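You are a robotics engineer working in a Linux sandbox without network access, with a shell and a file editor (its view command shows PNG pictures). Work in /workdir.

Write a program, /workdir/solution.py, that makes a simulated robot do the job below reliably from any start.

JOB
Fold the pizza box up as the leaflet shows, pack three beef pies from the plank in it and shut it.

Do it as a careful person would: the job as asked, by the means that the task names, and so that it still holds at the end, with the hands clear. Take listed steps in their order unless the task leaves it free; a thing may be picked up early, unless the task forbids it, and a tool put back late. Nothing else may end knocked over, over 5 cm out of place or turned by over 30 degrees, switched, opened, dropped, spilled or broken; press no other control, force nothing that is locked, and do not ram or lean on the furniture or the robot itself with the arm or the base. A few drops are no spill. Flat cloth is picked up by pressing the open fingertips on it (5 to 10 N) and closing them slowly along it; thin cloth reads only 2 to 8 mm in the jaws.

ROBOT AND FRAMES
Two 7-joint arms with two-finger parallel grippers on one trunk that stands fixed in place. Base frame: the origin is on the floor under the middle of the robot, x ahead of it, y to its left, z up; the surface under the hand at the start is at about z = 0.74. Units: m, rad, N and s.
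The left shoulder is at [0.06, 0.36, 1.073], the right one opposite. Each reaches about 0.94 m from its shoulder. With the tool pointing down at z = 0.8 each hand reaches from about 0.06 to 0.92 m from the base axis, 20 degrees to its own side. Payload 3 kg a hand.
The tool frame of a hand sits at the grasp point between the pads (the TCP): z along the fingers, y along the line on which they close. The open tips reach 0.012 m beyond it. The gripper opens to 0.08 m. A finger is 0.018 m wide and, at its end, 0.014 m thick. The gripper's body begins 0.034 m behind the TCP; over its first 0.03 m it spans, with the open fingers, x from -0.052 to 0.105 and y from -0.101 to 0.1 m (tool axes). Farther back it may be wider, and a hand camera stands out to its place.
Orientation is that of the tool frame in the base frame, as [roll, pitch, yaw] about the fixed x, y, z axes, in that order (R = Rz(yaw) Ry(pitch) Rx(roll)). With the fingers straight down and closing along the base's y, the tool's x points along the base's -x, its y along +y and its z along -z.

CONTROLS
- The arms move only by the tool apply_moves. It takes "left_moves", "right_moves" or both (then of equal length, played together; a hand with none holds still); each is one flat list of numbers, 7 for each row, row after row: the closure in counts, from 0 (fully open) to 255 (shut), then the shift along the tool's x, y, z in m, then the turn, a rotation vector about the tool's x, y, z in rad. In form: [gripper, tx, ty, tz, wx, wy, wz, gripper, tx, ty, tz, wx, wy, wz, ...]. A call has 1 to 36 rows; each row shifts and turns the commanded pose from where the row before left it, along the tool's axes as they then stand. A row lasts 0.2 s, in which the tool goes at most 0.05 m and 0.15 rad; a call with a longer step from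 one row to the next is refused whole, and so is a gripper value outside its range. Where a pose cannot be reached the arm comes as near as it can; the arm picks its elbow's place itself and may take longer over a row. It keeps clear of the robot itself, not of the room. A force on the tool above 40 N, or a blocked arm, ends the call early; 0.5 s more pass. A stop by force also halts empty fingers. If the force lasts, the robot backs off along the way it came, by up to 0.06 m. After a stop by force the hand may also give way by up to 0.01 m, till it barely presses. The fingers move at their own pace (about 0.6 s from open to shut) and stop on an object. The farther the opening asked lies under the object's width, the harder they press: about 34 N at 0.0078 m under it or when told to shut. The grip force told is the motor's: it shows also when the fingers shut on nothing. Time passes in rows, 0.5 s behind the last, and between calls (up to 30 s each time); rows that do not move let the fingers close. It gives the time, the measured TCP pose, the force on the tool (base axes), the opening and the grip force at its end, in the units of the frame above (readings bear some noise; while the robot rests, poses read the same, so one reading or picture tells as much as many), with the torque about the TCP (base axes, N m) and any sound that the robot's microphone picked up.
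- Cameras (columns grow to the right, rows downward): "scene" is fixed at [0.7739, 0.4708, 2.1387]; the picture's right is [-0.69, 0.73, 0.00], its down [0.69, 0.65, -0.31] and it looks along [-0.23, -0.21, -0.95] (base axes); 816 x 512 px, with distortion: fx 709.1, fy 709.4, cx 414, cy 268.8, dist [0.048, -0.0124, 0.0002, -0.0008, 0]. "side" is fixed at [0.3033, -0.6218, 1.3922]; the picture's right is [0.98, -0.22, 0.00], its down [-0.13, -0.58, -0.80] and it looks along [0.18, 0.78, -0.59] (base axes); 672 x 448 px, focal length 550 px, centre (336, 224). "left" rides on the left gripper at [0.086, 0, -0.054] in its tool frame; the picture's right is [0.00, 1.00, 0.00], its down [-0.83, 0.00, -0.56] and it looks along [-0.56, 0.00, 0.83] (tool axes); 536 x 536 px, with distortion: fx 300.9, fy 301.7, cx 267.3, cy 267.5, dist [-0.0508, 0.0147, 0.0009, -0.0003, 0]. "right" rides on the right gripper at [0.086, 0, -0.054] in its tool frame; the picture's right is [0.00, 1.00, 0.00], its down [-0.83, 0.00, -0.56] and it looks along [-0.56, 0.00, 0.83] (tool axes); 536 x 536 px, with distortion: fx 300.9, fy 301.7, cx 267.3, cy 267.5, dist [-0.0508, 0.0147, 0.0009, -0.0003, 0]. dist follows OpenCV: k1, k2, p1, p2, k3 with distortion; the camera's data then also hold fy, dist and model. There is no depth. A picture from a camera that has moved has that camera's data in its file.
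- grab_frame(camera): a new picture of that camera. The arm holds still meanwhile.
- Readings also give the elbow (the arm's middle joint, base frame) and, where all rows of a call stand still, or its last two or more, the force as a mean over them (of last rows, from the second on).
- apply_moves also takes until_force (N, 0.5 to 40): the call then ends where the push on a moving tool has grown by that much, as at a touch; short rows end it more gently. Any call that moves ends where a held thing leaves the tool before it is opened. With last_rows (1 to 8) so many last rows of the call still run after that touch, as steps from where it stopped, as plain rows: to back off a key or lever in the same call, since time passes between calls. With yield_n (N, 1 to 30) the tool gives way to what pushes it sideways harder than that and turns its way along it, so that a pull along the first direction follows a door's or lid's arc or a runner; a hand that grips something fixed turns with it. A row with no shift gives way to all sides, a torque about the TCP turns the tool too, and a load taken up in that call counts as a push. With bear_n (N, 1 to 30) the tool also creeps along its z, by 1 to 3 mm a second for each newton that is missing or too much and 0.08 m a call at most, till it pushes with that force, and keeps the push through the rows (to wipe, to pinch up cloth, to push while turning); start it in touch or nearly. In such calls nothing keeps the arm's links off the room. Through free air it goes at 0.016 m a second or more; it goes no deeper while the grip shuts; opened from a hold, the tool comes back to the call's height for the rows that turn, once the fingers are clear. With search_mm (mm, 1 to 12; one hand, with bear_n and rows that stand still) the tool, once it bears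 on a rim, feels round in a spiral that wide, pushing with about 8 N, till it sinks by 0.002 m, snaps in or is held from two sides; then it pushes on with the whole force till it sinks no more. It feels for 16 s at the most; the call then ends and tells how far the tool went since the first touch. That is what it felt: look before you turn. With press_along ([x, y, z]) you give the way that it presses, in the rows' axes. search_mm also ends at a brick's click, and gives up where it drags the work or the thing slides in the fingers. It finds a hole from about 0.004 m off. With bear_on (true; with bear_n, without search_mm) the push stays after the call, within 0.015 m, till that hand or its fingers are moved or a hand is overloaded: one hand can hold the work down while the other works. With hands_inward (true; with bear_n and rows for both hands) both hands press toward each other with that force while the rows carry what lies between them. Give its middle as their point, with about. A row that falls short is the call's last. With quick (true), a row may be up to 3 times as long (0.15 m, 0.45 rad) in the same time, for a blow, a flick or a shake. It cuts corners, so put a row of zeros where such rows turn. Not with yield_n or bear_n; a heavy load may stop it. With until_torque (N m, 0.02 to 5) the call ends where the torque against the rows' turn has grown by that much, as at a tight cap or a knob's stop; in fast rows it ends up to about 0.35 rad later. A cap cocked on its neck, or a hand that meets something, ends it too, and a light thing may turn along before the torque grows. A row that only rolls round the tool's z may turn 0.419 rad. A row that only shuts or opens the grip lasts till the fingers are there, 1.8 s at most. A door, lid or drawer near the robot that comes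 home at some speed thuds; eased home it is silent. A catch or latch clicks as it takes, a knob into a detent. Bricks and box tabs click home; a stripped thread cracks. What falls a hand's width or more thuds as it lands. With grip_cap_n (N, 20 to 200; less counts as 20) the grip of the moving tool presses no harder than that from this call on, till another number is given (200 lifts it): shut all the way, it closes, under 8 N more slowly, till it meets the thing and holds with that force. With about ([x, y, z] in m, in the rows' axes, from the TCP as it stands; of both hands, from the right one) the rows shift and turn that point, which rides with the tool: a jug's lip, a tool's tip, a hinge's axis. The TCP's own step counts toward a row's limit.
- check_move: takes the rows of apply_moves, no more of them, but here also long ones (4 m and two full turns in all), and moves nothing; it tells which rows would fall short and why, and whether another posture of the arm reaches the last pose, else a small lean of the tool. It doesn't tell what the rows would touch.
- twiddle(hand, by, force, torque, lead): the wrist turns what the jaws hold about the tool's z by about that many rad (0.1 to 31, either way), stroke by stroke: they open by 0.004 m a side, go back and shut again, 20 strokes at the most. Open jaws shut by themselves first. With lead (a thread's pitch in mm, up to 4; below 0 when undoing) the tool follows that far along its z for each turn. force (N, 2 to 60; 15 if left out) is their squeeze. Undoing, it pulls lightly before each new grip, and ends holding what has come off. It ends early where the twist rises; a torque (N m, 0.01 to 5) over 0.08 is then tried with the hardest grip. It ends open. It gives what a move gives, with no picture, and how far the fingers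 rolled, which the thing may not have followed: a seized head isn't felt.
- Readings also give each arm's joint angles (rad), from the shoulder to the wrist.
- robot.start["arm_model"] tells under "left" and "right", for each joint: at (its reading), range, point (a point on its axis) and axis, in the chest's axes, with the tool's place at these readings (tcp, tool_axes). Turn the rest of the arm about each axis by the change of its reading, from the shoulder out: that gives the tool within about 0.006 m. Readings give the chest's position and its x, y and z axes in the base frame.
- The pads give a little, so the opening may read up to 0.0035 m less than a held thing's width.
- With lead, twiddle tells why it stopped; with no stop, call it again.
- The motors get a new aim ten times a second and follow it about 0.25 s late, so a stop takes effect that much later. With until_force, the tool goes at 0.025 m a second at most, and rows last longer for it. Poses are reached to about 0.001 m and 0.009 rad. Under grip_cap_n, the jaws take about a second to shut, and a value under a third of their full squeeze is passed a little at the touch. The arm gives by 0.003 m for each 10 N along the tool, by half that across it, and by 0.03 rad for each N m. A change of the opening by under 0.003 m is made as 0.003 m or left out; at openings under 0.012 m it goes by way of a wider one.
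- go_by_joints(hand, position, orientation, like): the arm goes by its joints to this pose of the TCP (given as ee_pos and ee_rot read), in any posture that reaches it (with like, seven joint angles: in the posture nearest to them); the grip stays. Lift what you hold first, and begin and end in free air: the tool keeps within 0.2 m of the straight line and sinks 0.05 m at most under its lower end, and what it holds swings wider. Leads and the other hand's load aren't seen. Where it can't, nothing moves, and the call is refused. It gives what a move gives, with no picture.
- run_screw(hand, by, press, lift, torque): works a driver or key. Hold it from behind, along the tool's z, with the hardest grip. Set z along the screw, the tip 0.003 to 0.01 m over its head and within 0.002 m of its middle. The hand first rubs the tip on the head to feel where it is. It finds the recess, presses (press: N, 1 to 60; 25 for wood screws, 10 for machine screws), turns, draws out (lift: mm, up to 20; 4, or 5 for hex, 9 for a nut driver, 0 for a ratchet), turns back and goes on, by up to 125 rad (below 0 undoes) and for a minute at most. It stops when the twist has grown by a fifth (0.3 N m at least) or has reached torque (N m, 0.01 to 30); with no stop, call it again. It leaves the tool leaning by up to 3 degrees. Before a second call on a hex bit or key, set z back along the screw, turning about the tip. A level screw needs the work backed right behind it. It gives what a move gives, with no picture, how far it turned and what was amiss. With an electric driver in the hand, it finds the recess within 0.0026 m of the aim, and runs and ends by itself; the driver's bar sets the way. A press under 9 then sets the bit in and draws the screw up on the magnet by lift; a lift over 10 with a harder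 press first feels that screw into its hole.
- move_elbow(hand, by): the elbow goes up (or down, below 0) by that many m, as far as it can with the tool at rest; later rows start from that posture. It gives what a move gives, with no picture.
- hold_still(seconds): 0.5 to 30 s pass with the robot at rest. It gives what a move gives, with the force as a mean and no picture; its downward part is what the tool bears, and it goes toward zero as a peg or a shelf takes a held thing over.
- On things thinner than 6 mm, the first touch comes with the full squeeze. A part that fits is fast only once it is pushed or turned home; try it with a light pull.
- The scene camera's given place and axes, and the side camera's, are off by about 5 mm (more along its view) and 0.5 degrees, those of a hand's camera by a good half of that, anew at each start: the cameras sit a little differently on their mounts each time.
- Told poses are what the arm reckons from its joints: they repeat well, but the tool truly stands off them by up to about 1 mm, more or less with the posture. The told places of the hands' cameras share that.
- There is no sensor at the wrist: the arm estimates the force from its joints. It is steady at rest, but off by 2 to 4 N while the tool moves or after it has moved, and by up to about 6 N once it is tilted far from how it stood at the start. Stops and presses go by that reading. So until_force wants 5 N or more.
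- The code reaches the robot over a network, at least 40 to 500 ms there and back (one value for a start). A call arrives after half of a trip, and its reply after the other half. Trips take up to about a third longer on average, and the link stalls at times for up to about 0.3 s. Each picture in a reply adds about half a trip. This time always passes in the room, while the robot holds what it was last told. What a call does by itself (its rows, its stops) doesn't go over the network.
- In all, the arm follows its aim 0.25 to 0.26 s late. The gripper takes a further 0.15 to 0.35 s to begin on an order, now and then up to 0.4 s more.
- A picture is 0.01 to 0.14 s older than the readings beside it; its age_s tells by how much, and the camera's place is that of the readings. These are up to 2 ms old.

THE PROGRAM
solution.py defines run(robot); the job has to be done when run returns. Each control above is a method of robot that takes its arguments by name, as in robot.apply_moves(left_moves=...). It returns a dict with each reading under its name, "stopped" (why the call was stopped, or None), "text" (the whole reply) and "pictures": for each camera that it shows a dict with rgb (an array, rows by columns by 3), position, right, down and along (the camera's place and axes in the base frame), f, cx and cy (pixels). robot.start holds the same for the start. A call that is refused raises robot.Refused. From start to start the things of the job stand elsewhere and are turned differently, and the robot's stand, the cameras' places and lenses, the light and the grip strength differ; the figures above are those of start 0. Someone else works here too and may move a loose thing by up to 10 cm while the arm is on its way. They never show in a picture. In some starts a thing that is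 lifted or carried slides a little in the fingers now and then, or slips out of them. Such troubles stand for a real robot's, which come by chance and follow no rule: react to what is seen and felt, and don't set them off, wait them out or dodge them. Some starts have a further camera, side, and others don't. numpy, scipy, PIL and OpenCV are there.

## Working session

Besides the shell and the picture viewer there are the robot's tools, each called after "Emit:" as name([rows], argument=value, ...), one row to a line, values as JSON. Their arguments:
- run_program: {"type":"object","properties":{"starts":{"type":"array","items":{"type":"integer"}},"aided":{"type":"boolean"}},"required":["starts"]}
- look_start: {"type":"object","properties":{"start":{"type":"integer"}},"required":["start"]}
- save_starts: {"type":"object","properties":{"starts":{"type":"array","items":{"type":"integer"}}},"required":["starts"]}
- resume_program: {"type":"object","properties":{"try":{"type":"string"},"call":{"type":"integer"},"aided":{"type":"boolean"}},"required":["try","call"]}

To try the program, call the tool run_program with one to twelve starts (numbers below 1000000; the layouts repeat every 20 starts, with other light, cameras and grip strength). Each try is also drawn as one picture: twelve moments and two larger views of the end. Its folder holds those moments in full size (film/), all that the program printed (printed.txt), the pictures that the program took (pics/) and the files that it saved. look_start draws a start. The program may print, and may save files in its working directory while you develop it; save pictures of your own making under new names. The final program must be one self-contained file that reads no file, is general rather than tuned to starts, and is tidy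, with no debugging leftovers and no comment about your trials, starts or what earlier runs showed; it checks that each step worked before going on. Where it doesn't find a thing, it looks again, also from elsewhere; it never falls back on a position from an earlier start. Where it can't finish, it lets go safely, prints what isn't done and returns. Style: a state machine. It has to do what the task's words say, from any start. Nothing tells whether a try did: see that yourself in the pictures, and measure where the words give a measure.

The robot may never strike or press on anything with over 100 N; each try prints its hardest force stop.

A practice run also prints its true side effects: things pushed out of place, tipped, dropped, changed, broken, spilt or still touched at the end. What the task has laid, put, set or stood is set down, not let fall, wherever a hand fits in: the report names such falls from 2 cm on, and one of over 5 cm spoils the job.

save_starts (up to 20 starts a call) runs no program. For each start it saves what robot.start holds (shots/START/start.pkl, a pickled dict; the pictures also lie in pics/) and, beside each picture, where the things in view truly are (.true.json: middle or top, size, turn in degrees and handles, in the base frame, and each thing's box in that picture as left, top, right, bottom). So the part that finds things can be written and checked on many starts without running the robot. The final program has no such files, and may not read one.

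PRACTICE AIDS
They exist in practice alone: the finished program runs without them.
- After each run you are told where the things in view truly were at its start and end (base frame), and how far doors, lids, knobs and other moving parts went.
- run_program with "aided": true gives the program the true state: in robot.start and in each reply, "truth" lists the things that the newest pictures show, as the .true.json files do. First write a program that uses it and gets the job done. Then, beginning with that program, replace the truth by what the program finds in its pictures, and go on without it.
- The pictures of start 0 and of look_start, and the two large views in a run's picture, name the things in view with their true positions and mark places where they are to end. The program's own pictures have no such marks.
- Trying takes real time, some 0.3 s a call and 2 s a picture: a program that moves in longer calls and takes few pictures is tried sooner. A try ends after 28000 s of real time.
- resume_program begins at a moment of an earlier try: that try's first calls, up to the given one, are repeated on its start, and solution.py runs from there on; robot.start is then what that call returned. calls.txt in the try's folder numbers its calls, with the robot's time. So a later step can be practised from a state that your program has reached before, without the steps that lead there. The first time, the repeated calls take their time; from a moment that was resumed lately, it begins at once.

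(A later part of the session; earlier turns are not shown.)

```bash
cd /workdir && cat src/a_head.py src/b_arms.py; cat /tmp/x7.py /tmp/stop_flap.py /tmp/x1.py; cat dev/mk2.sh
```

```text
"""Fold a pizza box as its leaflet shows, pack three pies in it and shut it.

Lengths are in mm and angles in degrees. The box frame has its origin on the table under the middle of the
box's floor, u across the box (away from the robot), v toward the front wall and z up.
"""
import re
from functools import partial

import cv2
import numpy as np
from scipy.spatial.transform import Rotation

HANDS = ('left', 'right')
SHOULDER = {'left': (60.0, 360.0), 'right': (60.0, -360.0)}
TABLE_Z = 740.0
UP = np.array([0.0, 0.0, 1.0])
TIP = 12.0              # the fingertips reach this far beyond the TCP
FINGER_HALF = 9.0       # half the width of a finger
FINGER_THICK = 14.0

CARD = 3.0
SIDE_HINGE, SIDE_DEPTH = 91.5, 47.5
EAR_HINGE = 93.2
WALL_HINGE, WALL_HEIGHT = 96.5, 48.3
TOP_WIDTH, INNER_DEPTH = 6.7, 45.0
LID_LENGTH = 183.2
WING_HINGE, WING_DEPTH = 87.1, 38.0
FLAP_DEPTH = 37.5
FLAP_HINGE = WALL_HINGE + WALL_HEIGHT + LID_LENGTH
FLAT = 10.0             # a flap that stands lower gives a finger nothing to get under
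PIE_RADIUS, PIE_HEIGHT, PLANK = 28.0, 28.0, 12.0
SIDE = {1: 'far', -1: 'near'}
END = {1: 'front', -1: 'back'}


def vec(*values):
    return np.array(values, float)


def sin(angle):
    return np.sin(np.radians(angle))


def cos(angle):
    return np.cos(np.radians(angle))


def turn(rotation_vector):
    """The matrix of a rotation vector given in degrees."""
    return Rotation.from_rotvec(np.radians(rotation_vector)).as_matrix()


def tool(yaw, lean=(0, 0)):
    """Fingers down. At yaw 0 the camera is on the robot's side; the wrist leans toward (u, v) by `lean`."""
    return turn((-lean[1], lean[0], 0)) @ turn((0, 0, yaw)) @ np.diag([-1.0, 1.0, -1.0])


class Trouble(Exception):
    """A step could not go on as planned."""


class OutOfReach(Trouble):
    """An arm came only near its aim."""


class Frame:
    """A place and heading on the table."""

    def __init__(self, x=0.0, y=0.0, heading=0.0):
        self.origin = vec(x, y, TABLE_Z)
        self.heading = heading
        self.axes = turn((0, 0, heading))

    def to_base(self, points):
        return np.asarray(points, float) @ self.axes.T + self.origin

    def from_base(self, points):
        return (np.asarray(points, float) - self.origin) @ self.axes


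class Arms:
    """Moves the hands through waypoints (place, orientation, opening) given in a frame on the table.

    A waypoint may leave out its last entries or hold None: these stay as they are.
    """

    def __init__(self, robot):
        self.robot = robot
        self.reply = robot.start
        self.frame = Frame()
        self.clicks = 0
        self.aim = {hand: self.measured(hand) for hand in HANDS}
        self.opening = {hand: min(80.0, self.width(hand)) for hand in HANDS}
        self.trail = {hand: [] for hand in HANDS}       # the poses passed since the hand was last in free air

    def measured(self, hand):
        return (1000 * vec(*self.reply[hand + '_ee_pos']),
                Rotation.from_euler('xyz', self.reply[hand + '_ee_rot']).as_matrix())

    def place(self, hand):
        return self.frame.from_base(self.measured(hand)[0])

    def aimed(self, hand):
        place, axes = self.aim[hand]
        return self.frame.from_base(place), self.frame.axes.T @ axes

    def yaw(self, hand):
        axes = self.aimed(hand)[1]
        return np.degrees(np.arctan2(-axes[0, 1], axes[1, 1]))

    def give(self, hand):
        """How far the hand is pushed off its aim."""
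        return self.place(hand) - self.aimed(hand)[0]

    def force(self, hand):
        return np.linalg.norm(self.reply[hand + '_contact_force'])

    def width(self, hand):
        return 1000 * self.reply[hand + '_grip_width']

    def grip_force(self, hand):
        return self.reply[hand + '_gripper_force']

    def _take(self, reply):
        self.reply = reply
        heard = [line for line in reply['text'].splitlines() if 'heard' in line]
        self.clicks += sum(line.count('click') for line in heard)

    def _filled(self, hand, way):
        (place, axes), opening, full = self.aim[hand], self.opening[hand], []
        for point in [way] if isinstance(way, tuple) else way:
            p, r, w = point + (None,) * (3 - len(point))
            place = place if p is None else self.frame.to_base(p)
            axes = axes if r is None else self.frame.axes @ r
            opening = opening if w is None else w
            full.append((place, axes, opening))
        return full

    def move(self, ways, step=40.0, swing=7.5):
        """Play the hands' ways together, in rows of at most `step` mm and `swing` degrees."""
        ways = {hand: self._filled(hand, way) for hand, way in ways.items()}
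        poses = {hand: [self.aim[hand] + (self.opening[hand],)] for hand in ways}
        for index in range(max(map(len, ways.values()))):
            legs = {}
            for hand, way in ways.items():
                (p0, r0, _), (p1, r1, opening) = poses[hand][-1], way[min(index, len(way) - 1)]
                legs[hand] = p0, r0, p1 - p0, Rotation.from_matrix(r0.T @ r1).as_rotvec(degrees=True), opening
            size = max(max(np.linalg.norm(leg[2]) / step, np.linalg.norm(leg[3]) / swing) for leg in legs.values())
            count = max(1, int(np.ceil(size - 1e-6)))
            for hand, (p0, r0, shift, spin, opening) in legs.items():
                poses[hand] += [(p0 + shift * k / count, r0 @ turn(spin * k / count), opening)
                                for k in range(1, count + 1)]
        for first in range(0, len(next(iter(poses.values()))) - 1, 36):
            self._play({hand: chain[first:first + 37] for hand, chain in poses.items()})

    def _play(self, chains):
        rows = {}
        for hand, chain in chains.items():
            rows[hand + '_moves'] = [
                float(value) for (p0, r0, _), (p1, r1, opening) in zip(chain, chain[1:])
                for value in (round(255 * (1 - opening / 80)), *(r0.T @ (p1 - p0) / 1000),
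                              *Rotation.from_matrix(r0.T @ r1).as_rotvec())]
        self._take(self.robot.apply_moves(**rows))
        why = self.reply['stopped'] or ('out of reach' if 'out of reach' in self.reply['text'] else None)
        for hand, chain in chains.items():
            self.aim[hand] = self.measured(hand) if why else chain[-1][:2]
            reached = np.argmin([np.linalg.norm(pose[0] - self.aim[hand][0]) for pose in chain]) if why else len(chain) - 1
            self.opening[hand] = chain[reached][2]
            self.trail[hand] += chain[:reached]
        if why and 'left the tool' not in why:
            raise Trouble(why) if self.reply['stopped'] else OutOfReach(why)
        if why and len(chain) > 2:      # a light touch sets this stop off too; the eyes tell what is held
            row = min(max(2, int(re.search(r'row (\d+)', why + ' row 2').group(1))), len(chain) - 1)
            self.move({hand: self._waypoints(chain[row:]) for hand, chain in chains.items()})

    def _waypoints(self, poses):
        return [(self.frame.from_base(place), self.frame.axes.T @ axes, opening) for place, axes, opening in poses]

    def fly(self, ways, **pace):
        """Move through free air, and reckon on from where the hands arrive."""
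        try:
            self.move(ways, **pace)
        finally:
            for hand in ways:
                self.trail[hand] = []
        for hand in ways:
            place, axes = self.measured(hand)
            astray = Rotation.from_matrix(axes.T @ self.aim[hand][1]).magnitude() > 0.015
            self.aim[hand] = place, axes if astray else self.aim[hand][1]

    def trust_heights(self):
        for hand, (place, axes) in self.aim.items():
            self.aim[hand] = vec(*place[:2], self.measured(hand)[0][2]), axes

    def back_out(self, distance=15):
        """Retrace the last bit of the hands' ways, to take the load off."""
        ways = {}
        for hand, trail in self.trail.items():
            far = [i for i, pose in enumerate(trail) if np.linalg.norm(pose[0] - self.aim[hand][0]) > distance]
            way = trail[far[-1] if far else 0:][::-1]
            if way:
                ways[hand] = self._waypoints(way)
        if ways:
            self.fly(ways)

    def grip(self, hand, opening):
        self.move({hand: [(None, None, opening)] * 4})

    def wait(self, seconds):
        self._take(self.robot.hold_still(seconds=seconds))

    def elbow_aside(self, hand):
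        reach = self.measured(hand)[0][:2] - SHOULDER[hand]
        elbow = 1000 * vec(*self.reply[hand + '_elbow'][:2]) - SHOULDER[hand]
        return abs(reach[0] * elbow[1] - reach[1] * elbow[0]) / np.linalg.norm(reach)

    def lift_elbows(self, limit=40):
        """Bring back elbows that have swung aside, where they could meet the room."""
        for hand in HANDS:
            if self.elbow_aside(hand) > limit:
                self._take(self.robot.move_elbow(hand=hand, by=0.3))
                self.aim[hand] = self.measured(hand)

    def untwist(self, hand):
        """High in free air, take out of the arm the twist that builds up as it moves and would swing the elbow."""
        if abs(self.reply[hand + '_joint angles'][2]) < 0.3 or self.place(hand)[2] < 180:
            return
        place = self.measured(hand)[0]
        mirror, reach = (-1 if hand == 'left' else 1), place[:2] - SHOULDER[hand]
        bearing, yaw = np.arctan2(reach[1], reach[0]), np.radians(self.yaw(hand) + self.frame.heading)
        try:
            self._take(self.robot.go_by_joints(
                hand=hand, position=list(place / 1000), orientation=self.reply[hand + '_ee_rot'],
                like=[mirror * bearing, 0, 0, 2.3, 0, 0.9, mirror * (bearing - yaw)]))
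        except self.robot.Refused:
            return
        self.aim[hand] = self.measured(hand)

    def press(self, hand, u, v, axes, opening, depth, hover=110):
        """Set the fingertips on flat card and aim `depth` below it."""
        corners = [(x, y, TIP) for x in (-FINGER_HALF, FINGER_HALF)
                   for y in (-opening / 2 - FINGER_THICK, opening / 2 + FINGER_THICK)]
        touch = CARD - min((axes @ corner)[2] for corner in corners)
        self.fly({hand: [(vec(u, v, hover), axes, opening), (vec(u, v, touch + 8),), (vec(u, v, touch + 3),)]})
        self.move({hand: (vec(u, v, touch - depth),)}, step=2.5)
        if abs(self.give(hand)[2] - depth) > 3.5:
            raise Trouble('the fingertips did not come down on flat card')

    def feel_table(self, poses):
        """Touch the table at waypoints that are reckoned to lie on it; tells how much higher each hand finds it."""
        self.fly({hand: [(place + height * UP, *rest) for height in (70, 8, 3, 3)] for hand, (place, *rest) in poses.items()})
        self.move({hand: [(pose[0] - 2.5 * UP,)] * 2 for hand, pose in poses.items()}, step=1)
        level = {hand: self.give(hand)[2] - 2.5 for hand in poses}
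        if max(level.values()) > 1.8:
            raise Trouble('a finger did not come down on the bare table')
        return {hand: height if height > -1.6 else 0.0 for hand, height in level.items()}     # else beyond its edge

    def rise(self, hand, height=110):
        place, _ = self.aimed(hand)
        self.fly({hand: [(place + 6 * UP,), (place + 14 * UP,), (vec(*place[:2], max(height, place[2] + 14)),)]})


def _try(self):
    for name, hinge, depth, v in (('side', SIDE_HINGE, SIDE_DEPTH, 0), ('wing', WING_HINGE, WING_DEPTH, -250)):
        for side in (1, -1):
            self.usual = {f'{SIDE[side]} {name}': 21}
            self.attempt('lift_side', partial(self.folder.pinch_up, Crease((side * hinge, v), (side, 0), depth)))
            self.look()
    raise SystemExit
Job.sides = _try
def _stop(self): raise SystemExit
Job.flap = _stop
_move0 = Arms.move
def _slow(s, ways, **k):
    import sys
    if sys._getframe(1).f_code.co_name != 'pinch_up' or len(ways.get('right', ())) < 20: return _move0(s, ways, **k)
    W = ways['right']
    for i in [0, 2] + list(range(6, len(W), 3)):
        _move0(s, {'right': W[i:i + (2 if i == 0 else 4 if i == 2 else 3)]}, **k)
        T = {t['name'].replace('pizza box ', ''): t for t in s.robot.grab_frame(camera='scene')['truth']}
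        p, R = s.measured('right'); w = s.width('right'); tips = [s.frame.from_base(p + R @ (0, y, TIP))[[0, 2]] for y in (w / 2, -w / 2)]
        log(i, 'tips', *tips, 'give', s.give('right'), 'F', vec(*s.reply['right_contact_force']).round(), 'w %.1f/%.0f g%.0f' % (w, s.opening['right'], s.grip_force('right')), 'fS', T['left side']['now'], 'hinge', s.frame.from_base(1000 * vec(*T['left side']['pivot']))[[0, 2]], 'q', vec(*s.reply['right_joint angles']).round(2).tolist())
    raise SystemExit
Arms.move = _slow
#!/bin/bash
# dev build: the program plus logs; "final" builds the program alone
cd /workdir; python - "$1" <<'PY'
import sys
parts = [open('src/%s.py' % n).read().strip('\n') for n in 'a_head b_arms c_model d_eyes e_fold f_job'.split()]
if sys.argv[1] != 'final': parts += [open('src/x_truth.py').read()] + ([open(sys.argv[1]).read()] if sys.argv[1] else [])
open('solution.py', 'w').write('\n\n\n'.join(parts) + '\n')
PY
python -m py_compile solution.py
```

```bash
cd /workdir && cat src/c_model.py src/d_eyes.py src/x_truth.py
```

```text
def card_layout():
    """The creases (name: parent, hinge, outward) and the convex pieces (crease, outline) of the flat card."""
    def across(*half):
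        return list(half) + [(-u, v) for u, v in reversed(half)]

    top, inner, lid = WALL_HINGE + WALL_HEIGHT, WALL_HINGE + WALL_HEIGHT + TOP_WIDTH, -WALL_HINGE - WALL_HEIGHT
    creases = {'front': (None, (0, WALL_HINGE), (0, 1)), 'top': ('front', (0, top), (0, 1)),
               'inner': ('top', (0, inner), (0, 1)), 'back': (None, (0, -WALL_HINGE), (0, -1)),
               'lid': ('back', (0, lid), (0, -1)), 'flap': ('lid', (0, -FLAP_HINGE), (0, -1))}
    pieces = [(None, across((SIDE_HINGE, -WALL_HINGE), (SIDE_HINGE, WALL_HINGE))),
              ('front', across((93, WALL_HINGE), (93, top))), ('top', across((89, top), (89, inner))),
              ('inner', across((88.5, inner), (85.5, inner + INNER_DEPTH))),
              ('back', across((91, -WALL_HINGE), (91, lid))), ('lid', across((WING_HINGE, lid), (WING_HINGE, -FLAP_HINGE))),
              ('flap', across((81, -FLAP_HINGE), (70, -FLAP_HINGE - FLAP_DEPTH - 0.3)))]
    for s, side in SIDE.items():
        creases[f'{side} side'] = None, (s * SIDE_HINGE, 0), (s, 0)
        creases[f'{side} wing'] = 'lid', (s * WING_HINGE, 0), (s, 0)
        half = [(f'{side} side', [(SIDE_HINGE, -95), (138.7, -95), (138.7, 95), (SIDE_HINGE, 95)]),
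                (f'{side} wing', [(WING_HINGE, -151.5), (96, -154.5), (103, -160), (111, -169), (119, -181),
                                  (125.3, -194), (125.3, -305), (WING_HINGE, -320)]),
                ('inner', [(35, inner + INNER_DEPTH), (68, inner + INNER_DEPTH), (67, 200), (36, 200)])]
        for e, tip in ((1, 152.7), (-1, 148.8)):
            creases[f'{side} {END[e]} ear'] = f'{side} side', (0, e * EAR_HINGE), (0, e)
            half.append((f'{side} {END[e]} ear', [(u, e * v) for u, v in (
                (94, EAR_HINGE), (136.7, EAR_HINGE), (136.7, tip - 19), (127.5, tip), (94, tip))]))
        pieces += [(name, [(s * u, v) for u, v in outline]) for name, outline in half]
    return creases, pieces


CREASES, PIECES = card_layout()
PRISMS = [np.array([(u, v, z) for z in (0, CARD) for u, v in outline], float) for _, outline in PIECES]
SPANS = [slice(end - len(prism), end) for prism, end in zip(PRISMS, np.cumsum([len(prism) for prism in PRISMS]))]
COORDINATES = ['x', 'y', 'heading', *CREASES]


class Box:
    """The card's place on the table and the angles of its creases, as one vector in the order of COORDINATES."""

    def __init__(self, state):
        self.state = np.array(state, float)
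        self.frame = Frame(*state[:3])
        self.angle = dict(zip(CREASES, self.state[3:]))

    def having(self, values):
        return Box([values.get(name, value) for name, value in zip(COORDINATES, self.state)])

    def corners(self):
        """The corners of all pieces in the base frame, the outer face's before the inner face's."""
        poses = {None: (self.frame.axes, self.frame.origin)}
        for name, (parent, hinge, (a, b)) in CREASES.items():
            (axes, origin), pivot = poses[parent], vec(*hinge, CARD / 2)
            bend = cv2.Rodrigues(np.radians(self.angle[name]) * vec(b, -a, 0))[0]
            poses[name] = axes @ bend, origin + axes @ (pivot - bend @ pivot)
        return np.concatenate([prism @ poses[name][0].T + poses[name][1] for (name, _), prism in zip(PIECES, PRISMS)])


class View:
    """A picture from a hand's camera, straightened, with its colours taken relative to the grey of the table."""

    FINGER = ((-0.47, 0.24), (-0.33, 0.24), (-0.33, 0.58), (-0.58, 0.62), (-0.66, 0.75), (0, 0.75), (0, 1), (-1, 1),
              (-1, 0.62), (-0.68, 0.46), (-0.64, 0.24))     # where an open finger shows, in focal lengths

    def __init__(self, hand, picture, mount):
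        self.hand, self.mount = hand, mount
        self.position = 1000 * vec(*picture['position'])
        self.axes = np.array([picture['right'], picture['down'], picture['along']], float)
        self.focal, self.centre = vec(picture['f'], picture.get('fy', picture['f'])), vec(picture['cx'], picture['cy'])
        matrix = np.vstack([np.c_[np.diag(self.focal), self.centre], (0, 0, 1)])
        rgb = cv2.undistort(np.ascontiguousarray(picture['rgb']), matrix, vec(*picture.get('dist', [0] * 5)))
        red, green, blue = np.log(cv2.GaussianBlur(rgb.astype(np.float32), (0, 0), 0.6) + 2).transpose(2, 0, 1)
        self.clear = np.ones(green.shape, np.uint8)
        for mirror in (1, -1):
            cv2.fillPoly(self.clear, [np.int32(np.array(self.FINGER) * (mirror, 1) * self.focal + self.centre)], 0)
        grey = (np.abs(red - green) < 0.14) & (np.abs(green - blue) < 0.14) & (green > 3.5)
        grey = grey if grey.sum() > 2000 else np.abs(green - blue) <= np.abs(green - blue).min()
        self.yellow = green - blue - np.median((green - blue)[grey])
        self.red = red - green - np.median((red - green)[grey])
        card = np.clip(self.yellow / 0.1 - 1.6, -1, np.clip(2 - 20 * (self.red - 0.72 * self.yellow), 0, 1))
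        self.card = self._halved(cv2.dilate(card, None) * self.clear)       # drawings come out a pixel too wide
        self.steps = [self._halved((np.tanh(np.abs(cv2.Sobel(green, -1, dx, 1 - dx, scale=1 / 8)) / 0.04) - 0.4) * self.clear)
                      for dx in (1, 0)]

    @staticmethod
    def _halved(image):
        return cv2.resize(image.astype(np.float32), None, fx=0.5, fy=0.5, interpolation=cv2.INTER_AREA)

    def project(self, points, mount=None):
        """Pixels of points in the base frame; `mount` is the shift and turn by which the camera sits off its place."""
        mount = self.mount if mount is None else mount
        seen = ((points - self.position) @ self.axes.T - mount[:3]) @ cv2.Rodrigues(np.radians(mount[3:]))[0]
        return np.clip(seen[..., :2] / np.maximum(seen[..., 2:], 5), -5, 5) * self.focal + self.centre

    def sample(self, image, pixels):
        return cv2.remap(image, pixels.astype(np.float32), None, cv2.INTER_LINEAR)

    def draw(self, corners, mount=None):
        """The card as it would show at half size: one number for each face and each cut edge, 0 beside the card."""
        canvas = np.zeros(self.card.shape, np.uint8)
        pixels = np.int32(np.round((self.project(corners, mount) - 0.5) * 4))
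        middles = np.array([corners[span].mean(0) for span in SPANS])
        depth = np.linalg.norm(middles - self.position, axis=1) + 1000 * (middles[:, 2] < TABLE_Z + 6)
        for index in np.argsort(-depth):
            span = SPANS[index]
            inner = (span.start + span.stop) // 2
            faces_camera = (corners[inner] - corners[span.start]) @ (self.position - middles[index]) > 0
            cv2.fillConvexPoly(canvas, cv2.convexHull(pixels[span]), 2 * int(index) + 1, shift=3)
            cv2.fillConvexPoly(canvas, pixels[inner:span.stop] if faces_camera else pixels[span.start:inner],
                               2 * int(index) + 2, shift=3)
        return canvas

    def likeness(self, corners):
        """Rewards card colour under the drawing and steps in brightness along its lines."""
        canvas = self.draw(corners)
        return float(self.card[canvas > 0].sum()
                     + 1.5 * ((self.steps[0][:, 1:] + self.steps[0][:, :-1])[canvas[:, 1:] != canvas[:, :-1]].sum()
                              + (self.steps[1][1:] + self.steps[1][:-1])[canvas[1:] != canvas[:-1]].sum()) / 2)

    def outline(self, corners, mount):
        """Points on the card's outline as weights of the corners, their normals, and how far out the picture has them."""
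        pixels, weights, normals = self.project(corners, mount), [], []
        for span in SPANS:
            hull = span.start + cv2.convexHull(np.float32(pixels[span]), returnPoints=False)[:, 0]
            for a, b in zip(hull, np.roll(hull, -1)):
                dx, dy = pixels[b] - pixels[a]
                count = int(min(np.hypot(dx, dy), 600) / 7)
                for share in (np.arange(count) + 0.5) / max(count, 1):
                    weights.append(np.bincount([a, b], [1 - share, share], len(corners)))
                    normals.append(vec(dy, -dx) / np.hypot(dx, dy))
        weights, normals = np.reshape(weights, (-1, len(corners))), np.reshape(normals, (-1, 2))
        lines = self.project(weights @ corners, mount)[:, None] + np.arange(-6, 6.5, 0.5)[:, None] * normals[:, None]
        covered = self.sample(np.float32(self.draw(corners, mount) > 0), (lines[:, 20:] - 0.5) / 2).max(1) > 0.3
        free = ~covered & (self.sample(np.float32(self.clear), lines).min(1) > 0.9)
        solid = np.clip(self.sample(self.yellow, lines) / 0.2 - 0.3, 0, 1)[free]
        sharp = (solid[:, :3].mean(1) > 0.7) & (solid[:, -3:].mean(1) < 0.3)
        return weights[free], normals[free], np.where(sharp, solid.sum(1) / 2 - 6.25, np.nan)
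class Eyes:
    """Finds the card and the pies in the pictures of the hands' cameras."""

    SHIFTS = ({'x': 1}, {'y': 1}, {'heading': 0.3}, {'heading': 0.3, 'x': -1})
    COUPLED = ({'front': 1, 'top': -1}, {'front': 1, 'inner': -2}, {'top': 1, 'inner': -1}, {'back': 1, 'lid': -1.2})

    def __init__(self, robot):
        self.robot = robot
        self.mounts = {hand: np.zeros(6) for hand in HANDS}

    def picture(self, hand):
        return View(hand, self.robot.grab_frame(camera=hand)['pictures'][hand], self.mounts[hand])

    @staticmethod
    def likeness(state, views):
        corners = Box(state).corners()
        if corners[:, 2].min() < TABLE_Z - 2.5 or state[3:].min() < -6:
            return -np.inf
        return sum(view.likeness(corners) for view in views)

    @staticmethod
    def climb(score, state, moves, sizes):
        """Try the moves in ever smaller steps, and keep those that raise the score."""
        ways = [vec(*[move.get(name, 0) for name in COORDINATES]) for move in moves]
        best = score(state)
        for size in sizes:
            for _ in range(6):
                before = best
                for step in [sign * size * way for way in ways for sign in (1, -1)]:
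                    trial = score(state + step)
                    if trial > best:
                        best, state = trial, state + step
                if best == before:
                    break
        return state

    @staticmethod
    def refine(state, views, slack, mount_slack, groups):
        """Least squares on the card's outline. Views of one group share a correction to their camera's mount.

        Gives the state, the corrections and the share of the outline that fits.
        """
        count = len(state)
        prior = np.r_[state, np.zeros(6 * (max(groups) + 1))]
        slack = np.r_[slack, np.tile(np.repeat(mount_slack, 3), max(groups) + 1)]

        def mounts(values):
            return [view.mount + values[count + 6 * group:][:6] for view, group in zip(views, groups)]

        def reach(values):
            corners = Box(values[:count]).corners()
            return np.concatenate([(view.project(weights @ corners, mount) * normals).sum(1)
                                   for view, mount, (weights, normals, _) in zip(views, mounts(values), outlines)])

        values = prior
        for scale in (4, 3, 2, 1, 0.7, 0.7):
            outlines = [view.outline(Box(values[:count]).corners(), mount) for view, mount in zip(views, mounts(values))]
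            misses = np.concatenate([outline[2] for outline in outlines])
            here, seen = reach(values), np.isfinite(misses)
            slopes = np.array([reach(values + 0.05 * unit) - here for unit in np.eye(len(values))]).T[seen] / 0.05
            weighted = slopes.T / (1 + (misses[seen] / scale) ** 2)
            values = values + np.linalg.solve(weighted @ slopes + np.diag(slack ** -2),
                                              weighted @ misses[seen] + (prior - values) / slack ** 2)
        return values[:count], values[count:].reshape(-1, 6), np.sum(np.abs(misses[seen]) < 1.5) / max(len(misses), 60)

    def calibrate(self, box, views):
        """Learn how the cameras sit on their mounts from many views of the flat card."""
        state, corrections, share = self.refine(box.state, views, np.r_[30, 30, 10, [0.01] * len(CREASES)], (5, 0.4),
                                                [HANDS.index(view.hand) for view in views])
        if share < 0.7:
            raise Trouble('the views of the card do not agree')
        for hand, correction in zip(HANDS, corrections):
            self.mounts[hand] += correction
        return Box(state)

    def track(self, box, views, expected, fixed):
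        """Follow the card after a step that usually leaves the `expected` angles; the `fixed` ones are known."""
        box = box.having(fixed)
        usual = box.having({**expected, **fixed})
        loose = [name for name in CREASES if name not in fixed]
        worked = [name for name in loose if name in expected]
        rate, cap = np.array([(0, 0)] * 3 + [(2, 40) if name in worked else (25, 250) for name in CREASES]).T

        def score(state):
            return self.likeness(state, views) - np.minimum(rate * np.abs(state - usual.state), cap).sum()

        state = max((self.climb(score, start.state, self.SHIFTS, (24, 8, 3)) for start in [box] + [usual] * bool(worked)), key=score)
        for name in worked + loose:
            state = max([state] + [Box(state).having({name: angle}).state for angle in range(0, 126, 5)], key=score)
        bends = [{name: 1} for name in loose] + [move for move in self.COUPLED if set(move) <= set(worked)]
        state = self.climb(score, state, bends + list(self.SHIFTS), (8, 4, 2))
        slack = [4 if name in worked else 2 if name in loose and angle else 0.01 for name, angle in Box(state).angle.items()]
        state, _, share = self.refine(state, views, np.r_[20, 20, 5, slack], (0.7, 0.1), range(len(views)))
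        return Box(np.r_[state[:3], np.round(state[3:], 1)]) if share > 0.75 else None

    def search(self, shape, views):
        """Look all over the table for a card that is folded like `shape` and faces roughly the same way."""
        score = partial(self.likeness, views=views)
        places = sorted((np.r_[x, y, shape.frame.heading + twist, shape.state[3:]] for twist in range(-60, 61, 20)
                         for x in range(250, 800, 50) for y in range(-350, 450, 50)), key=score, reverse=True)
        fits = []
        while places and len(fits) < 8:
            state = self.climb(score, places[0], self.SHIFTS, (24, 10, 4))
            state, _, share = self.refine(state, views, np.r_[30, 30, 10, [0.01] * len(CREASES)], (5, 0.4), range(len(views)))
            fits.append((share * score(state), share, state))
            places = [place for place in places[1:] if np.abs((place - state)[:3] / (80, 80, 25)).max() > 1]
        _, share, state = max(fits, key=lambda fit: fit[0])
        return Box(state) if share > 0.55 else None

    @staticmethod
    def pies(views, known):
        """The middles of the pies in view, with those of the `known` ones that are out of view."""
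        def near(point, others):
            return any(np.linalg.norm((point - other)[:2]) < 45 for other in others)

        cell, corner = 2.0, vec(150, -450, 0)
        grid = corner + np.dstack([*np.mgrid[:380, :620] * cell, np.full((380, 620), TABLE_Z + 31)])
        radius = cell * np.hypot(*np.mgrid[-19:20, -19:20])
        disc, ring = np.float32((radius < 26) * np.maximum(radius, 12)), np.float32((radius > 31) & (radius < 38))
        sums = np.zeros((3,) + grid.shape[:2], np.float32)
        for view in views:
            pixels = view.project(grid)
            yellow, clear = view.sample(view.yellow, pixels), view.sample(np.float32(view.clear), pixels)
            sums += np.array([np.clip((yellow - 0.42) / 0.14, 0, 1), yellow > 0.15, np.ones_like(yellow)]) * clear
        seen = np.minimum(sums[2], 1)

        def mean(image, kernel):
            return cv2.filter2D(image / np.maximum(sums[2], 1), -1, kernel) / np.maximum(cv2.filter2D(seen, -1, kernel), 1)

        in_view = cv2.filter2D(seen, -1, disc / disc.sum())
        score, raised = (mean(sums[0], disc) - mean(sums[0], ring)) * (in_view > 0.8), mean(sums[1], ring) > 0.35
        found = []
        while score.max() > 0.5:
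            peak = np.unravel_index(score.argmax(), score.shape)
            around = np.linalg.norm(grid - grid[peak], axis=2) < 45
            middle = grid[around & (score > 0.9 * score[peak])].mean(0)
            ray = middle - np.mean([view.position for view in views], axis=0)
            middle -= ray / ray[2] * PLANK * (not raised[peak])
            found.append(vec(*middle[:2], TABLE_Z + PIE_HEIGHT / 2 + PLANK * raised[peak]))
            score[around] = 0
        cells = [tuple(np.clip((pie - corner)[:2] / cell, 0, np.subtract(seen.shape, 1)).astype(int)) for pie in known]
        return found + [pie for pie, at in zip(known, cells) if in_view[at] < 0.98 and not near(pie, found)]
# ---------------- development only: perception from the truth, logs and data
import pickle
np.set_printoptions(precision=1, suppress=True, linewidth=200)
_LOG = open('log.txt', 'w')
def log(*a): print(*a, file=_LOG, flush=True)
NAMES = {'left side':'far side','right side':'near side','left front ear':'far front ear','right front ear':'near front ear','left back ear':'far back ear','right back ear':'near back ear','front wall':'front','wall top':'top','inner wall':'inner','back wall':'back','lid':'lid','left lid wing':'far wing','right lid wing':'near wing','lid flap':'flap'}
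SHORT = {'far side':'fS','near side':'nS','far front ear':'fFe','near front ear':'nFe','far back ear':'fBe','near back ear':'nBe','far wing':'fW','near wing':'nW'}
def show(angle, prev=None): return ' '.join('%s=%.0f'%(SHORT.get(k,k),v) for k,v in angle.items() if abs(v-(prev or {}).get(k,0))>1.5)
class TBox:
    def __init__(s, frame, angle): s.frame, s.angle = frame, dict(angle)
_ANG = {}
def true_state(things, old=None):
    T = {t['name'].replace('pizza box ',''): t for t in things}
    angle = dict(old.angle) if old else {k: 0.0 for k in NAMES.values()}
    angle.update(_ANG); angle.update({NAMES[k]: t['now'] for k, t in T.items() if k in NAMES})
    _ANG.update(angle)
    if 'pizza box' not in T: return TBox(old.frame if old else None, angle)
    t = T['pizza box']; th = (t['yaw']+360) % 360-180; A = [(0,0)]; P = [t['centre'][:2]]
    ref = {'left side':(91.5,0),'right side':(-91.5,0),'back wall':(0,-96.5),'front wall':(0,96.5)}
    if abs(angle['back']) < 1:
        ref['lid'] = (0,-144.8)
        if abs(angle['lid']) < 1: ref.update({'left lid wing':(87.1,-236.3),'right lid wing':(-87.1,-236.3),'lid flap':(0,-328)})
    for k, q in ref.items():
        if k in T: A.append(q); P.append(T[k]['pivot'][:2])
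    A = np.array(A,float); P = np.array(P)*1000
    if len(A) > 3:
        a = A-A.mean(0); p = P-P.mean(0); th = np.degrees(np.arctan2((a[:,0]*p[:,1]-a[:,1]*p[:,0]).sum(), (a*p).sum()))
    return TBox(Frame(*(P.mean(0)-turn((0,0,th))[:2,:2]@A.mean(0)), th), angle)
def true_pies(things):
    out = []
    for t in things:
        if t['name'] == 'beef pie' and all(np.linalg.norm(vec(*t['centre'])*1000-p) > 10 for p in out): out.append(vec(*t['centre'])*1000)
    return out
DATA = []; _NOW = [0]
_Eyes = Eyes; _STEP = ['']
class Eyes(_Eyes):
    n = 0; state = None
    def picture(s, hand):
        r = s.robot.grab_frame(camera=hand); p = r['pictures'][hand]; v = View(hand, p, s.mounts[hand])
        v.raw = dict({k: x for k, x in p.items() if k != 'rgb'}, truth=r.get('truth', []), name=hand, n=s.n); s.n += 1
        return v
    def note(s, tag, views, box, **more):
        things = [t for v in views for t in v.raw['truth']]; old = getattr(s, 'seen', None); line = '%-13s t=%.0f '%(tag, _NOW[0])
        line += 'box %.0f %.0f %.1f '%tuple(box.state[:3])+show(box.angle, old and old.angle) if box else 'NOT SEEN'
        d = dict(tag=tag, views=[v.raw for v in views], seen=box and box.state, mounts={h: m.copy() for h, m in s.mounts.items()}, **more)
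        if things:
            st = s.state = true_state(things, s.state)
            if st.frame: d.update(pose=(*st.frame.origin[:2], st.frame.heading), angle=dict(st.angle), pies=true_pies(things))
            if box and st.frame:
                e = box.state[:3]-d['pose']; bad = ['%s=%.0f'%(SHORT.get(k,k), a) for k, a in st.angle.items() if abs(a-box.angle[k]) > (2 if k == 'lid' else 9 if 'ear' in k else 5.5)]
                if bad or np.abs(e*(1,1,3)).max() > 2.2: line += ' !TRUE %s '%e+' '.join(bad)
        s.seen = box or old; DATA.append(d); pickle.dump(DATA, open('data.pkl', 'wb')); log(line)
    def track(s, box, views, usual, fixed):
        new = _Eyes.track(s, box, views, usual, fixed); s.note(_STEP[0], views, new, before=box.state, usual=usual, fixed=fixed); return new
    def calibrate(s, box, views):
        new = _Eyes.calibrate(s, box, views); s.note('calib', views, new); return new
    def search(s, shape, views):
        new = _Eyes.search(s, shape, views)
        if new is None or _NOW[0] > 15: s.note('search', views, new, before=shape.state)
        return new
    def pies(s, views, known):
        out = _Eyes.pies(views, known); T = true_pies([t for v in views for t in v.raw['truth']])
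        if _STEP[0] in ('pack', 'find_pies'): print('   pies', *[p.round(0) for p in out], 'true', *T, file=_TRACE)
        return out
_untwist0 = Arms.untwist
def _untwist(s, hand):
    t, q = s.reply['time'], s.reply[hand+'_joint angles'][2]; _untwist0(s, hand)
    if s.reply['time'] > t: print('   untwist', hand, '%.1f -> %.1f in %.1f s'%(q, s.reply[hand+'_joint angles'][2], s.reply['time']-t), s.reply['stopped'], file=_TRACE)
Arms.untwist = _untwist
_attempt = Job.attempt
def _att(s, state, action):
    _STEP[0] = state; return _attempt(s, state, action)
Job.attempt = _att
def _swivel(s, h):
    d = s.measured(h)[0][:2]-SHOULDER[h]; e = 1000*vec(*s.reply[h+'_elbow'][:2])-SHOULDER[h]
    return (d[0]*e[1]-d[1]*e[0])/np.linalg.norm(d)
_TRACE = open('trace.txt', 'w'); _take0 = Arms._take; _play0 = Arms._play
def _trace(s, hands, mark=''):
    import sys
    _NOW[0] = s.reply['time']; f = sys._getframe(1); names = []
    while f: names.append(f.f_code.co_name); f = f.f_back
    who = '/'.join([n for n in names if n not in ('_trace','_play','move','fly','run','<module>','_run_code','_run_module_code','run_path','_run_module_as_main','<genexpr>')][:2])
    ang = {NAMES[k]: t['now'] for t in s.reply.get('truth', []) for k in [t['name'].replace('pizza box ','')] if k in NAMES}
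    _ANG.update(ang); prev = getattr(s, '_ang', {}); ch = show(ang, prev); s._ang = {**prev, **{k: v for k, v in ang.items() if abs(v-prev.get(k,0)) > 1.5}}
    line = '%s%.0f %s '%(mark, s.reply['time'], who)+' '.join('%s%s e%s F%s w%.1f g%.0f'%(h[0], s.place(h).round(0), s.give(h), (s.frame.axes.T@vec(*s.reply[h+'_contact_force'])).round(0), s.width(h), s.grip_force(h)) for h in hands)+' elb %.0f %.0f y%.0f q3 %.1f %.1f '%(_swivel(s,'left'), _swivel(s,'right'), 1000*s.reply['left_elbow'][1], s.reply['left_joint angles'][2], s.reply['right_joint angles'][2])+ch
    line = line.replace('. ',' ').replace('.]',']').replace('[ ','[').replace('[ ','[').replace('  ',' ').replace('  ',' ')
    print(line, file=_TRACE, flush=True); return line
def _play(s, chains):
    try: _play0(s, chains)
    except Trouble:
        log(_trace(s, chains, 'STOP ')); log('   ', (s.reply['stopped'] or '')[:110], *_extra(s)); raise
    _trace(s, chains)
    if _extra(s): log('  NOTE t=%.0f'%s.reply['time'], *_extra(s))
def _extra(s): return [l[:200] for l in s.reply['text'].split('\n') if l.strip() and not l.startswith(('left_','right_','time','chest','stop','hardest')) and 'joints allow' not in l]
Arms._play = _play
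_let_go0 = Job.let_go
def _let_go(s):
    import sys
    log('  TROUBLE', str(sys.exc_info()[1])[:80]); _let_go0(s); s._troubles = getattr(s, '_troubles', 0)+1
    if s._troubles >= MAX_TROUBLES: raise SystemExit
Job.let_go = _let_go
MAX_TROUBLES = 5
_run0 = run
def run(robot):
    try: _run0(robot)
    except SystemExit: pass
```

```bash
cd /workdir && ls runs/126* runs/127* | head -40; grep -n "def pinch_up" -A32 runs/126*/solution.py 2>/dev/null; cat runs/126*/trace.txt | cut -c1-220 | head -20; echo; cat runs/127*/trace.txt | grep pinch_up | cut -c1-220 | head -40
```

```text
runs/126_start30:
calls.txt
data.pkl
film
film.png
log.txt
pics
printed.txt
solution.py
trace.txt

runs/127_start20:
calls.txt
data.pkl
film
film.png
log.txt
pics
printed.txt
solution.py
trace.txt
673:    def pinch_up(self, crease):
674-        """Start a fold to one side: one finger bears on the card, the other closes on its edge and is tipped up."""
675-        arms, sag = self.arms, 2.0      # by which the load on one finger turns the hand back
676-
677-        def span(angle, width, squeeze=0, clear=0, height=-10):
678-            edge = crease.depth * sin(angle) + 1
679-            tilt = np.degrees(np.arcsin((edge - CARD) / (width + FINGER_THICK)))
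680-            out = crease.depth * cos(angle) + angle / 12 + clear        # the flap lags a little
681-            middle = vec(out, edge + height) - width / 2 * vec(cos(tilt), sin(tilt))
682-            place = crease.hinge + middle[0] * crease.outward + middle[1] * UP - crease.tool(90, -tilt) @ (0, 0, TIP)
683-            return place, crease.tool(90, -tilt - sag), width - squeeze
684-
685-        arms.fly({'left': (vec(0, crease.hinge[1] + 260, 170), tool(-45)), 'right': span(0, 80, clear=5, height=120)})
686-        arms.fly({'right': [span(0, 80, clear=5, height=height) for height in (10, 4)]})
687-        arms.move({'right': [span(0, 80, clear=5)] * 2}, step=2.5)
688-        if abs(arms.give('right')[2] - 9.5) > 3:
689-            raise Trouble('the fingertips did not come down astride the crease')
690-        sag = np.degrees((arms.aimed('right')[1] - arms.frame.axes.T @ arms.measured('right')[1])[:, 2] @ crease.outward)
691-        arms.move({'right': [span(0, 76, clear=1)] * 2 + [span(0, 75, 5, 1)] * 4
692-                   + [span(angle, 75 - 3 * (angle // 10), 5, 1) for angle in range(2, 59, 2)]})
693-        arms.move({'right': [span(*spot) for spot in ((52, 60), (44, 63), (36, 66), (28, 69), (24, 74, 0, 4), (24, 74, 0, 4),
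694-                                                      (24, 74, 0, 4, -3), (24, 80, 0, 8, 5))]})
695-        arms.rise('right')
696-
697-    @staticmethod
698-    def bend_way(crease, start, top, lead, axes_at, count=None):
699-        angles = np.linspace(start, top, count or int((top - start) / 8) + 2)
700-        return [crease.finger(*crease.push_spot(a, np.interp(a, (start, start + 14), (min(1, lead), lead))), axes_at(a))
701-                for a in angles]
702-
703-    @staticmethod
704-    def release_way(crease, top, axes_at):
705-        rest = 0.6 * top - 4
467 view/look l[70 20 201] e[-0 -0.3 0.6] F[-0 0 -1] w80.0 g0 r[70 -280 201] e[0.2 -0 0.7] F[-2 1 2] w79.6 g0 elb 18 -11 y242 q3 0.3 -0.0 fS=89 top=80 inner=99 fW=21 front=90 fBe=90 nS=89 nBe=91
471 view/look l[0 69 200] e[0.2 -0.9 -0.3] F[2 -1 -2] w80.0 g0 r[ 0 -220 199] e[0.4 -0.2 -1.1] F[-3 -1 1] w79.6 g0 elb 28 -4 y281 q3 0.2 0.1 
476 pinch_up/lift_one l[-1 10 171] e[-0.8 0.3 0.7] F[0 -1 -1] w80.0 g0 r[-91 -250 134] e[-0.7 -0.3 0.1] F[-2 -2 -1] w79.6 g0 elb 28 2 y270 q3 0.3 0.0 fFe=90
478 pinch_up/lift_one r[-90 -250 18] e[0.6 0.1 -0.2] F[-2 -0 1] w79.6 g0 elb 28 -4 y270 q3 0.3 0.0 
480 pinch_up/lift_one r[-89 -250 13] e[1 0.4 9.5] F[-9 -5 25] w78.8 g0 elb 28 -0 y270 q3 0.3 -0.0 
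493 pinch_up/lift_one r[-80 -249 30] e[0.8 1.1 7.7] F[-9 0 25] w56.2 g5 elb 28 -24 y270 q3 0.3 0.1 nW=50
STOP 494 pinch_up/lift_one r[-81 -249 31] e[0 0 0] F[-2 -1 6] w62.8 g0 elb 28 -23 y270 q3 0.3 0.1 nW=21
498 back_out/let_go r[-85 -249 24] e[1.6 0.8 6.9] F[-8 -1 27] w58.5 g0 elb 28 -20 y270 q3 0.3 0.1 
499 rise/let_go l[-2 11 184] e[-0.8 0.5 -0.2] F[1 -1 -1] w80.0 g0 elb 26 -20 y273 q3 0.3 0.1 
501 rise/let_go r[-83 -249 140] e[2.5 0 -9.6] F[-2 0 -2] w60.5 g0 elb 26 -1 y273 q3 0.3 0.2 
506 view/look l[71 19 200] e[1 -0.6 -0.5] F[1 0 -0] w80.0 g0 r[70 -280 201] e[-0.2 -0.4 0.9] F[-1 -0 0] w79.6 g0 elb 18 -17 y242 q3 0.3 0.1 
511 view/look l[1 70 200] e[0.9 0.2 -0.2] F[-1 0 -1] w80.0 g0 r[-1 -220 199] e[-0.7 -0.1 -0.7] F[-1 -1 -1] w79.6 g0 elb 28 -8 y282 q3 0.2 0.2 
516 hold_lid/fold_wings l[-1 -120 150] e[-1.5 0.4 0.3] F[-0 -0 0] w80.0 g0 r[ 0 -380 141] e[0.5 -0.3 0.7] F[-1 -2 1] w20.3 g0 elb 59 -1 y218 q3 0.4 0.1 
518 press/hold_lid l[ 0 -181 19] e[0.5 -0.6 -0.3] F[1 -1 -1] w80.0 g0 elb 68 -1 y168 q3 0.4 0.1 
520 press/hold_lid l[ 1 -181 16] e[0.9 -1 9.2] F[-3 4 15] w80.0 g0 elb 68 -1 y167 q3 0.4 0.1 
522 fold_wings/wings r[92 -296 20] e[-0.5 0.2 0.2] F[-1 -1 -0] w80.0 g0 elb 68 -53 y167 q3 0.4 0.2 
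527 fold_wings/wings r[47 -298 45] e[3.2 -1.4 1.6] F[5 -2 -1] w80.0 g0 elb 68 -50 y167 q3 0.4 0.3 fW=93
529 fold_wings/wings r[93 -296 71] e[0.4 -0.1 -0.8] F[-1 -1 -0] w80.0 g0 elb 68 -47 y167 q3 0.4 0.3 fW=46
531 fold_wings/wings r[-94 -296 19] e[-0.6 -0 0.3] F[-0 -1 -1] w80.0 g0 elb 67 -66 y167 q3 0.4 0.6 
536 fold_wings/wings r[-45 -296 43] e[-1.1 -0.1 0.2] F[-7 -2 3] w80.0 g1 elb 67 -40 y167 q3 0.4 0.5 nW=90

87 pinch_up/attempt l[-0 260 169] e[-0.4 -0.4 -0.7] F[-1 -0 1] w79.8 g0 r[106 0 134] e[1.4 0.1 0.2] F[1 -1 1] w79.4 g0 elb 2 3 y352 q3 -0.1 -0.0 
89 pinch_up/attempt r[104 0 17] e[0 0.2 -0.5] F[0 -0 2] w79.4 g0 elb 3 1 y352 q3 -0.1 -0.0 
91 pinch_up/attempt r[105 0 14] e[0.8 0.4 9.7] F[-4 -5 22] w80.1 g2 elb 3 0 y352 q3 -0.1 -0.0 
100 pinch_up/attempt r[95 1 32] e[0.7 1.3 6.4] F[-3 1 12] w51.4 g0 elb 3 131 y352 q3 -0.1 -0.6 
101 pinch_up/attempt r[93 1 33] e[2.1 1 6.3] F[3 -1 12] w50.8 g0 elb 3 148 y352 q3 -0.1 -0.7 
103 pinch_up/attempt r[112 -0 32] e[0.7 -0.2 0.5] F[-0 -1 1] w52.2 g0 elb 3 62 y352 q3 -0.1 -0.3 
105 grip/pinch_up r[111 -0 32] e[0.5 -0.3 0.8] F[0 -1 1] w80.1 g0 elb 3 61 y352 q3 -0.1 -0.3 
107 rise/pinch_up r[111 -0 111] e[0.5 -0.2 1 ] F[1 -0 -1] w80.1 g0 elb 3 49 y352 q3 -0.1 -0.4 
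124 pinch_up/attempt l[0 260 170] e[0.2 0.3 0.2] F[-0 0 0] w79.8 g0 r[-106 0 134] e[-1.6 0.1 0.4] F[1 -1 0] w80.1 g0 elb 6 -4 y354 q3 -0.1 0.2 
125 pinch_up/attempt r[-104 -0 18] e[0.3 -0.5 -0.2] F[-0 -0 1] w80.1 g0 elb 6 -20 y354 q3 -0.1 0.1 
127 pinch_up/attempt r[-104 1 14] e[0.8 0.7 9.5] F[-5 -6 24] w79.4 g0 elb 6 -13 y354 q3 -0.1 0.0 
STOP 129 pinch_up/attempt r[-102 1 14] e[0 0 0] F[0 1 1] w73.1 g0 elb 6 -8 y354 q3 -0.1 0.0 
152 pinch_up/attempt l[0 10 169] e[0.3 0.3 -0.7] F[-1 1 0] w79.8 g0 r[90 -251 133] e[-0.6 -0.6 -1.1] F[1 -1 0] w80.1 g0 elb 4 2 y265 q3 0.1 -0.1 
154 pinch_up/attempt r[90 -250 18] e[-0.8 0.3 0.1] F[1 -1 2] w80.1 g0 elb 4 12 y265 q3 0.1 -0.1 
156 pinch_up/attempt r[90 -250 14] e[-0.2 0.5 9.1] F[-4 -2 26] w80.1 g0 elb 5 10 y265 q3 0.1 -0.0 
164 pinch_up/attempt r[83 -249 28] e[-0.4 1.1 6.5] F[-2 -1 15] w52.5 g0 elb 5 37 y265 q3 0.1 -0.1 
166 pinch_up/attempt r[82 -249 29] e[0.8 1.2 6.4] F[2 -0 14] w52.2 g0 elb 4 39 y265 q3 0.1 -0.1 
168 pinch_up/attempt r[98 -250 29] e[-0.2 0.5 0.2] F[-0 0 0] w52.8 g0 elb 4 27 y265 q3 0.1 -0.1 
170 grip/pinch_up r[98 -250 29] e[-0.1 0.4 0.3] F[-0 0 0] w79.8 g0 elb 4 27 y265 q3 0.1 -0.1 
171 rise/pinch_up r[99 -250 110] e[0.2 -0.1 -0.5] F[1 -0 0] w79.8 g0 elb 4 24 y265 q3 0.1 -0.3 
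188 pinch_up/attempt l[-0 11 169] e[-0.5 0.6 -0.8] F[0 1 2] w79.8 g0 r[-90 -250 134] e[0.1 -0.1 0.3] F[0 0 1] w79.8 g0 elb 3 -31 y264 q3 0.1 -0.3 
190 pinch_up/attempt r[-90 -250 18] e[0.5 -0 0.2] F[-1 -0 1] w79.8 g0 elb 4 20 y265 q3 0.1 0.1 
192 pinch_up/attempt r[-90 -250 14] e[0.7 0.2 9 ] F[-8 -1 27] w79.1 g0 elb 4 10 y265 q3 0.1 0.2 
205 pinch_up/attempt r[-79 -250 28] e[4.3 0.5 6.4] F[2 -2 18] w53.6 g0 elb 4 21 y265 q3 0.1 -0.2 
206 pinch_up/attempt r[-78 -250 29] e[2.9 0.4 6.1] F[-3 -1 20] w52.8 g0 elb 4 20 y265 q3 0.1 -0.2 
208 pinch_up/attempt r[-97 -250 29] e[1.1 -0 0.4] F[1 -0 1] w54.2 g0 elb 4 20 y265 q3 0.1 -0.2 
210 grip/pinch_up r[-97 -250 29] e[1.1 -0 0.6] F[0 -0 1] w79.8 g0 elb 4 20 y265 q3 0.1 -0.2 
212 rise/pinch_up r[-99 -251 110] e[-0 -0.6 0.1] F[1 -0 -1] w80.1 g0 elb 4 -14 y265 q3 0.1 -0.3 
```

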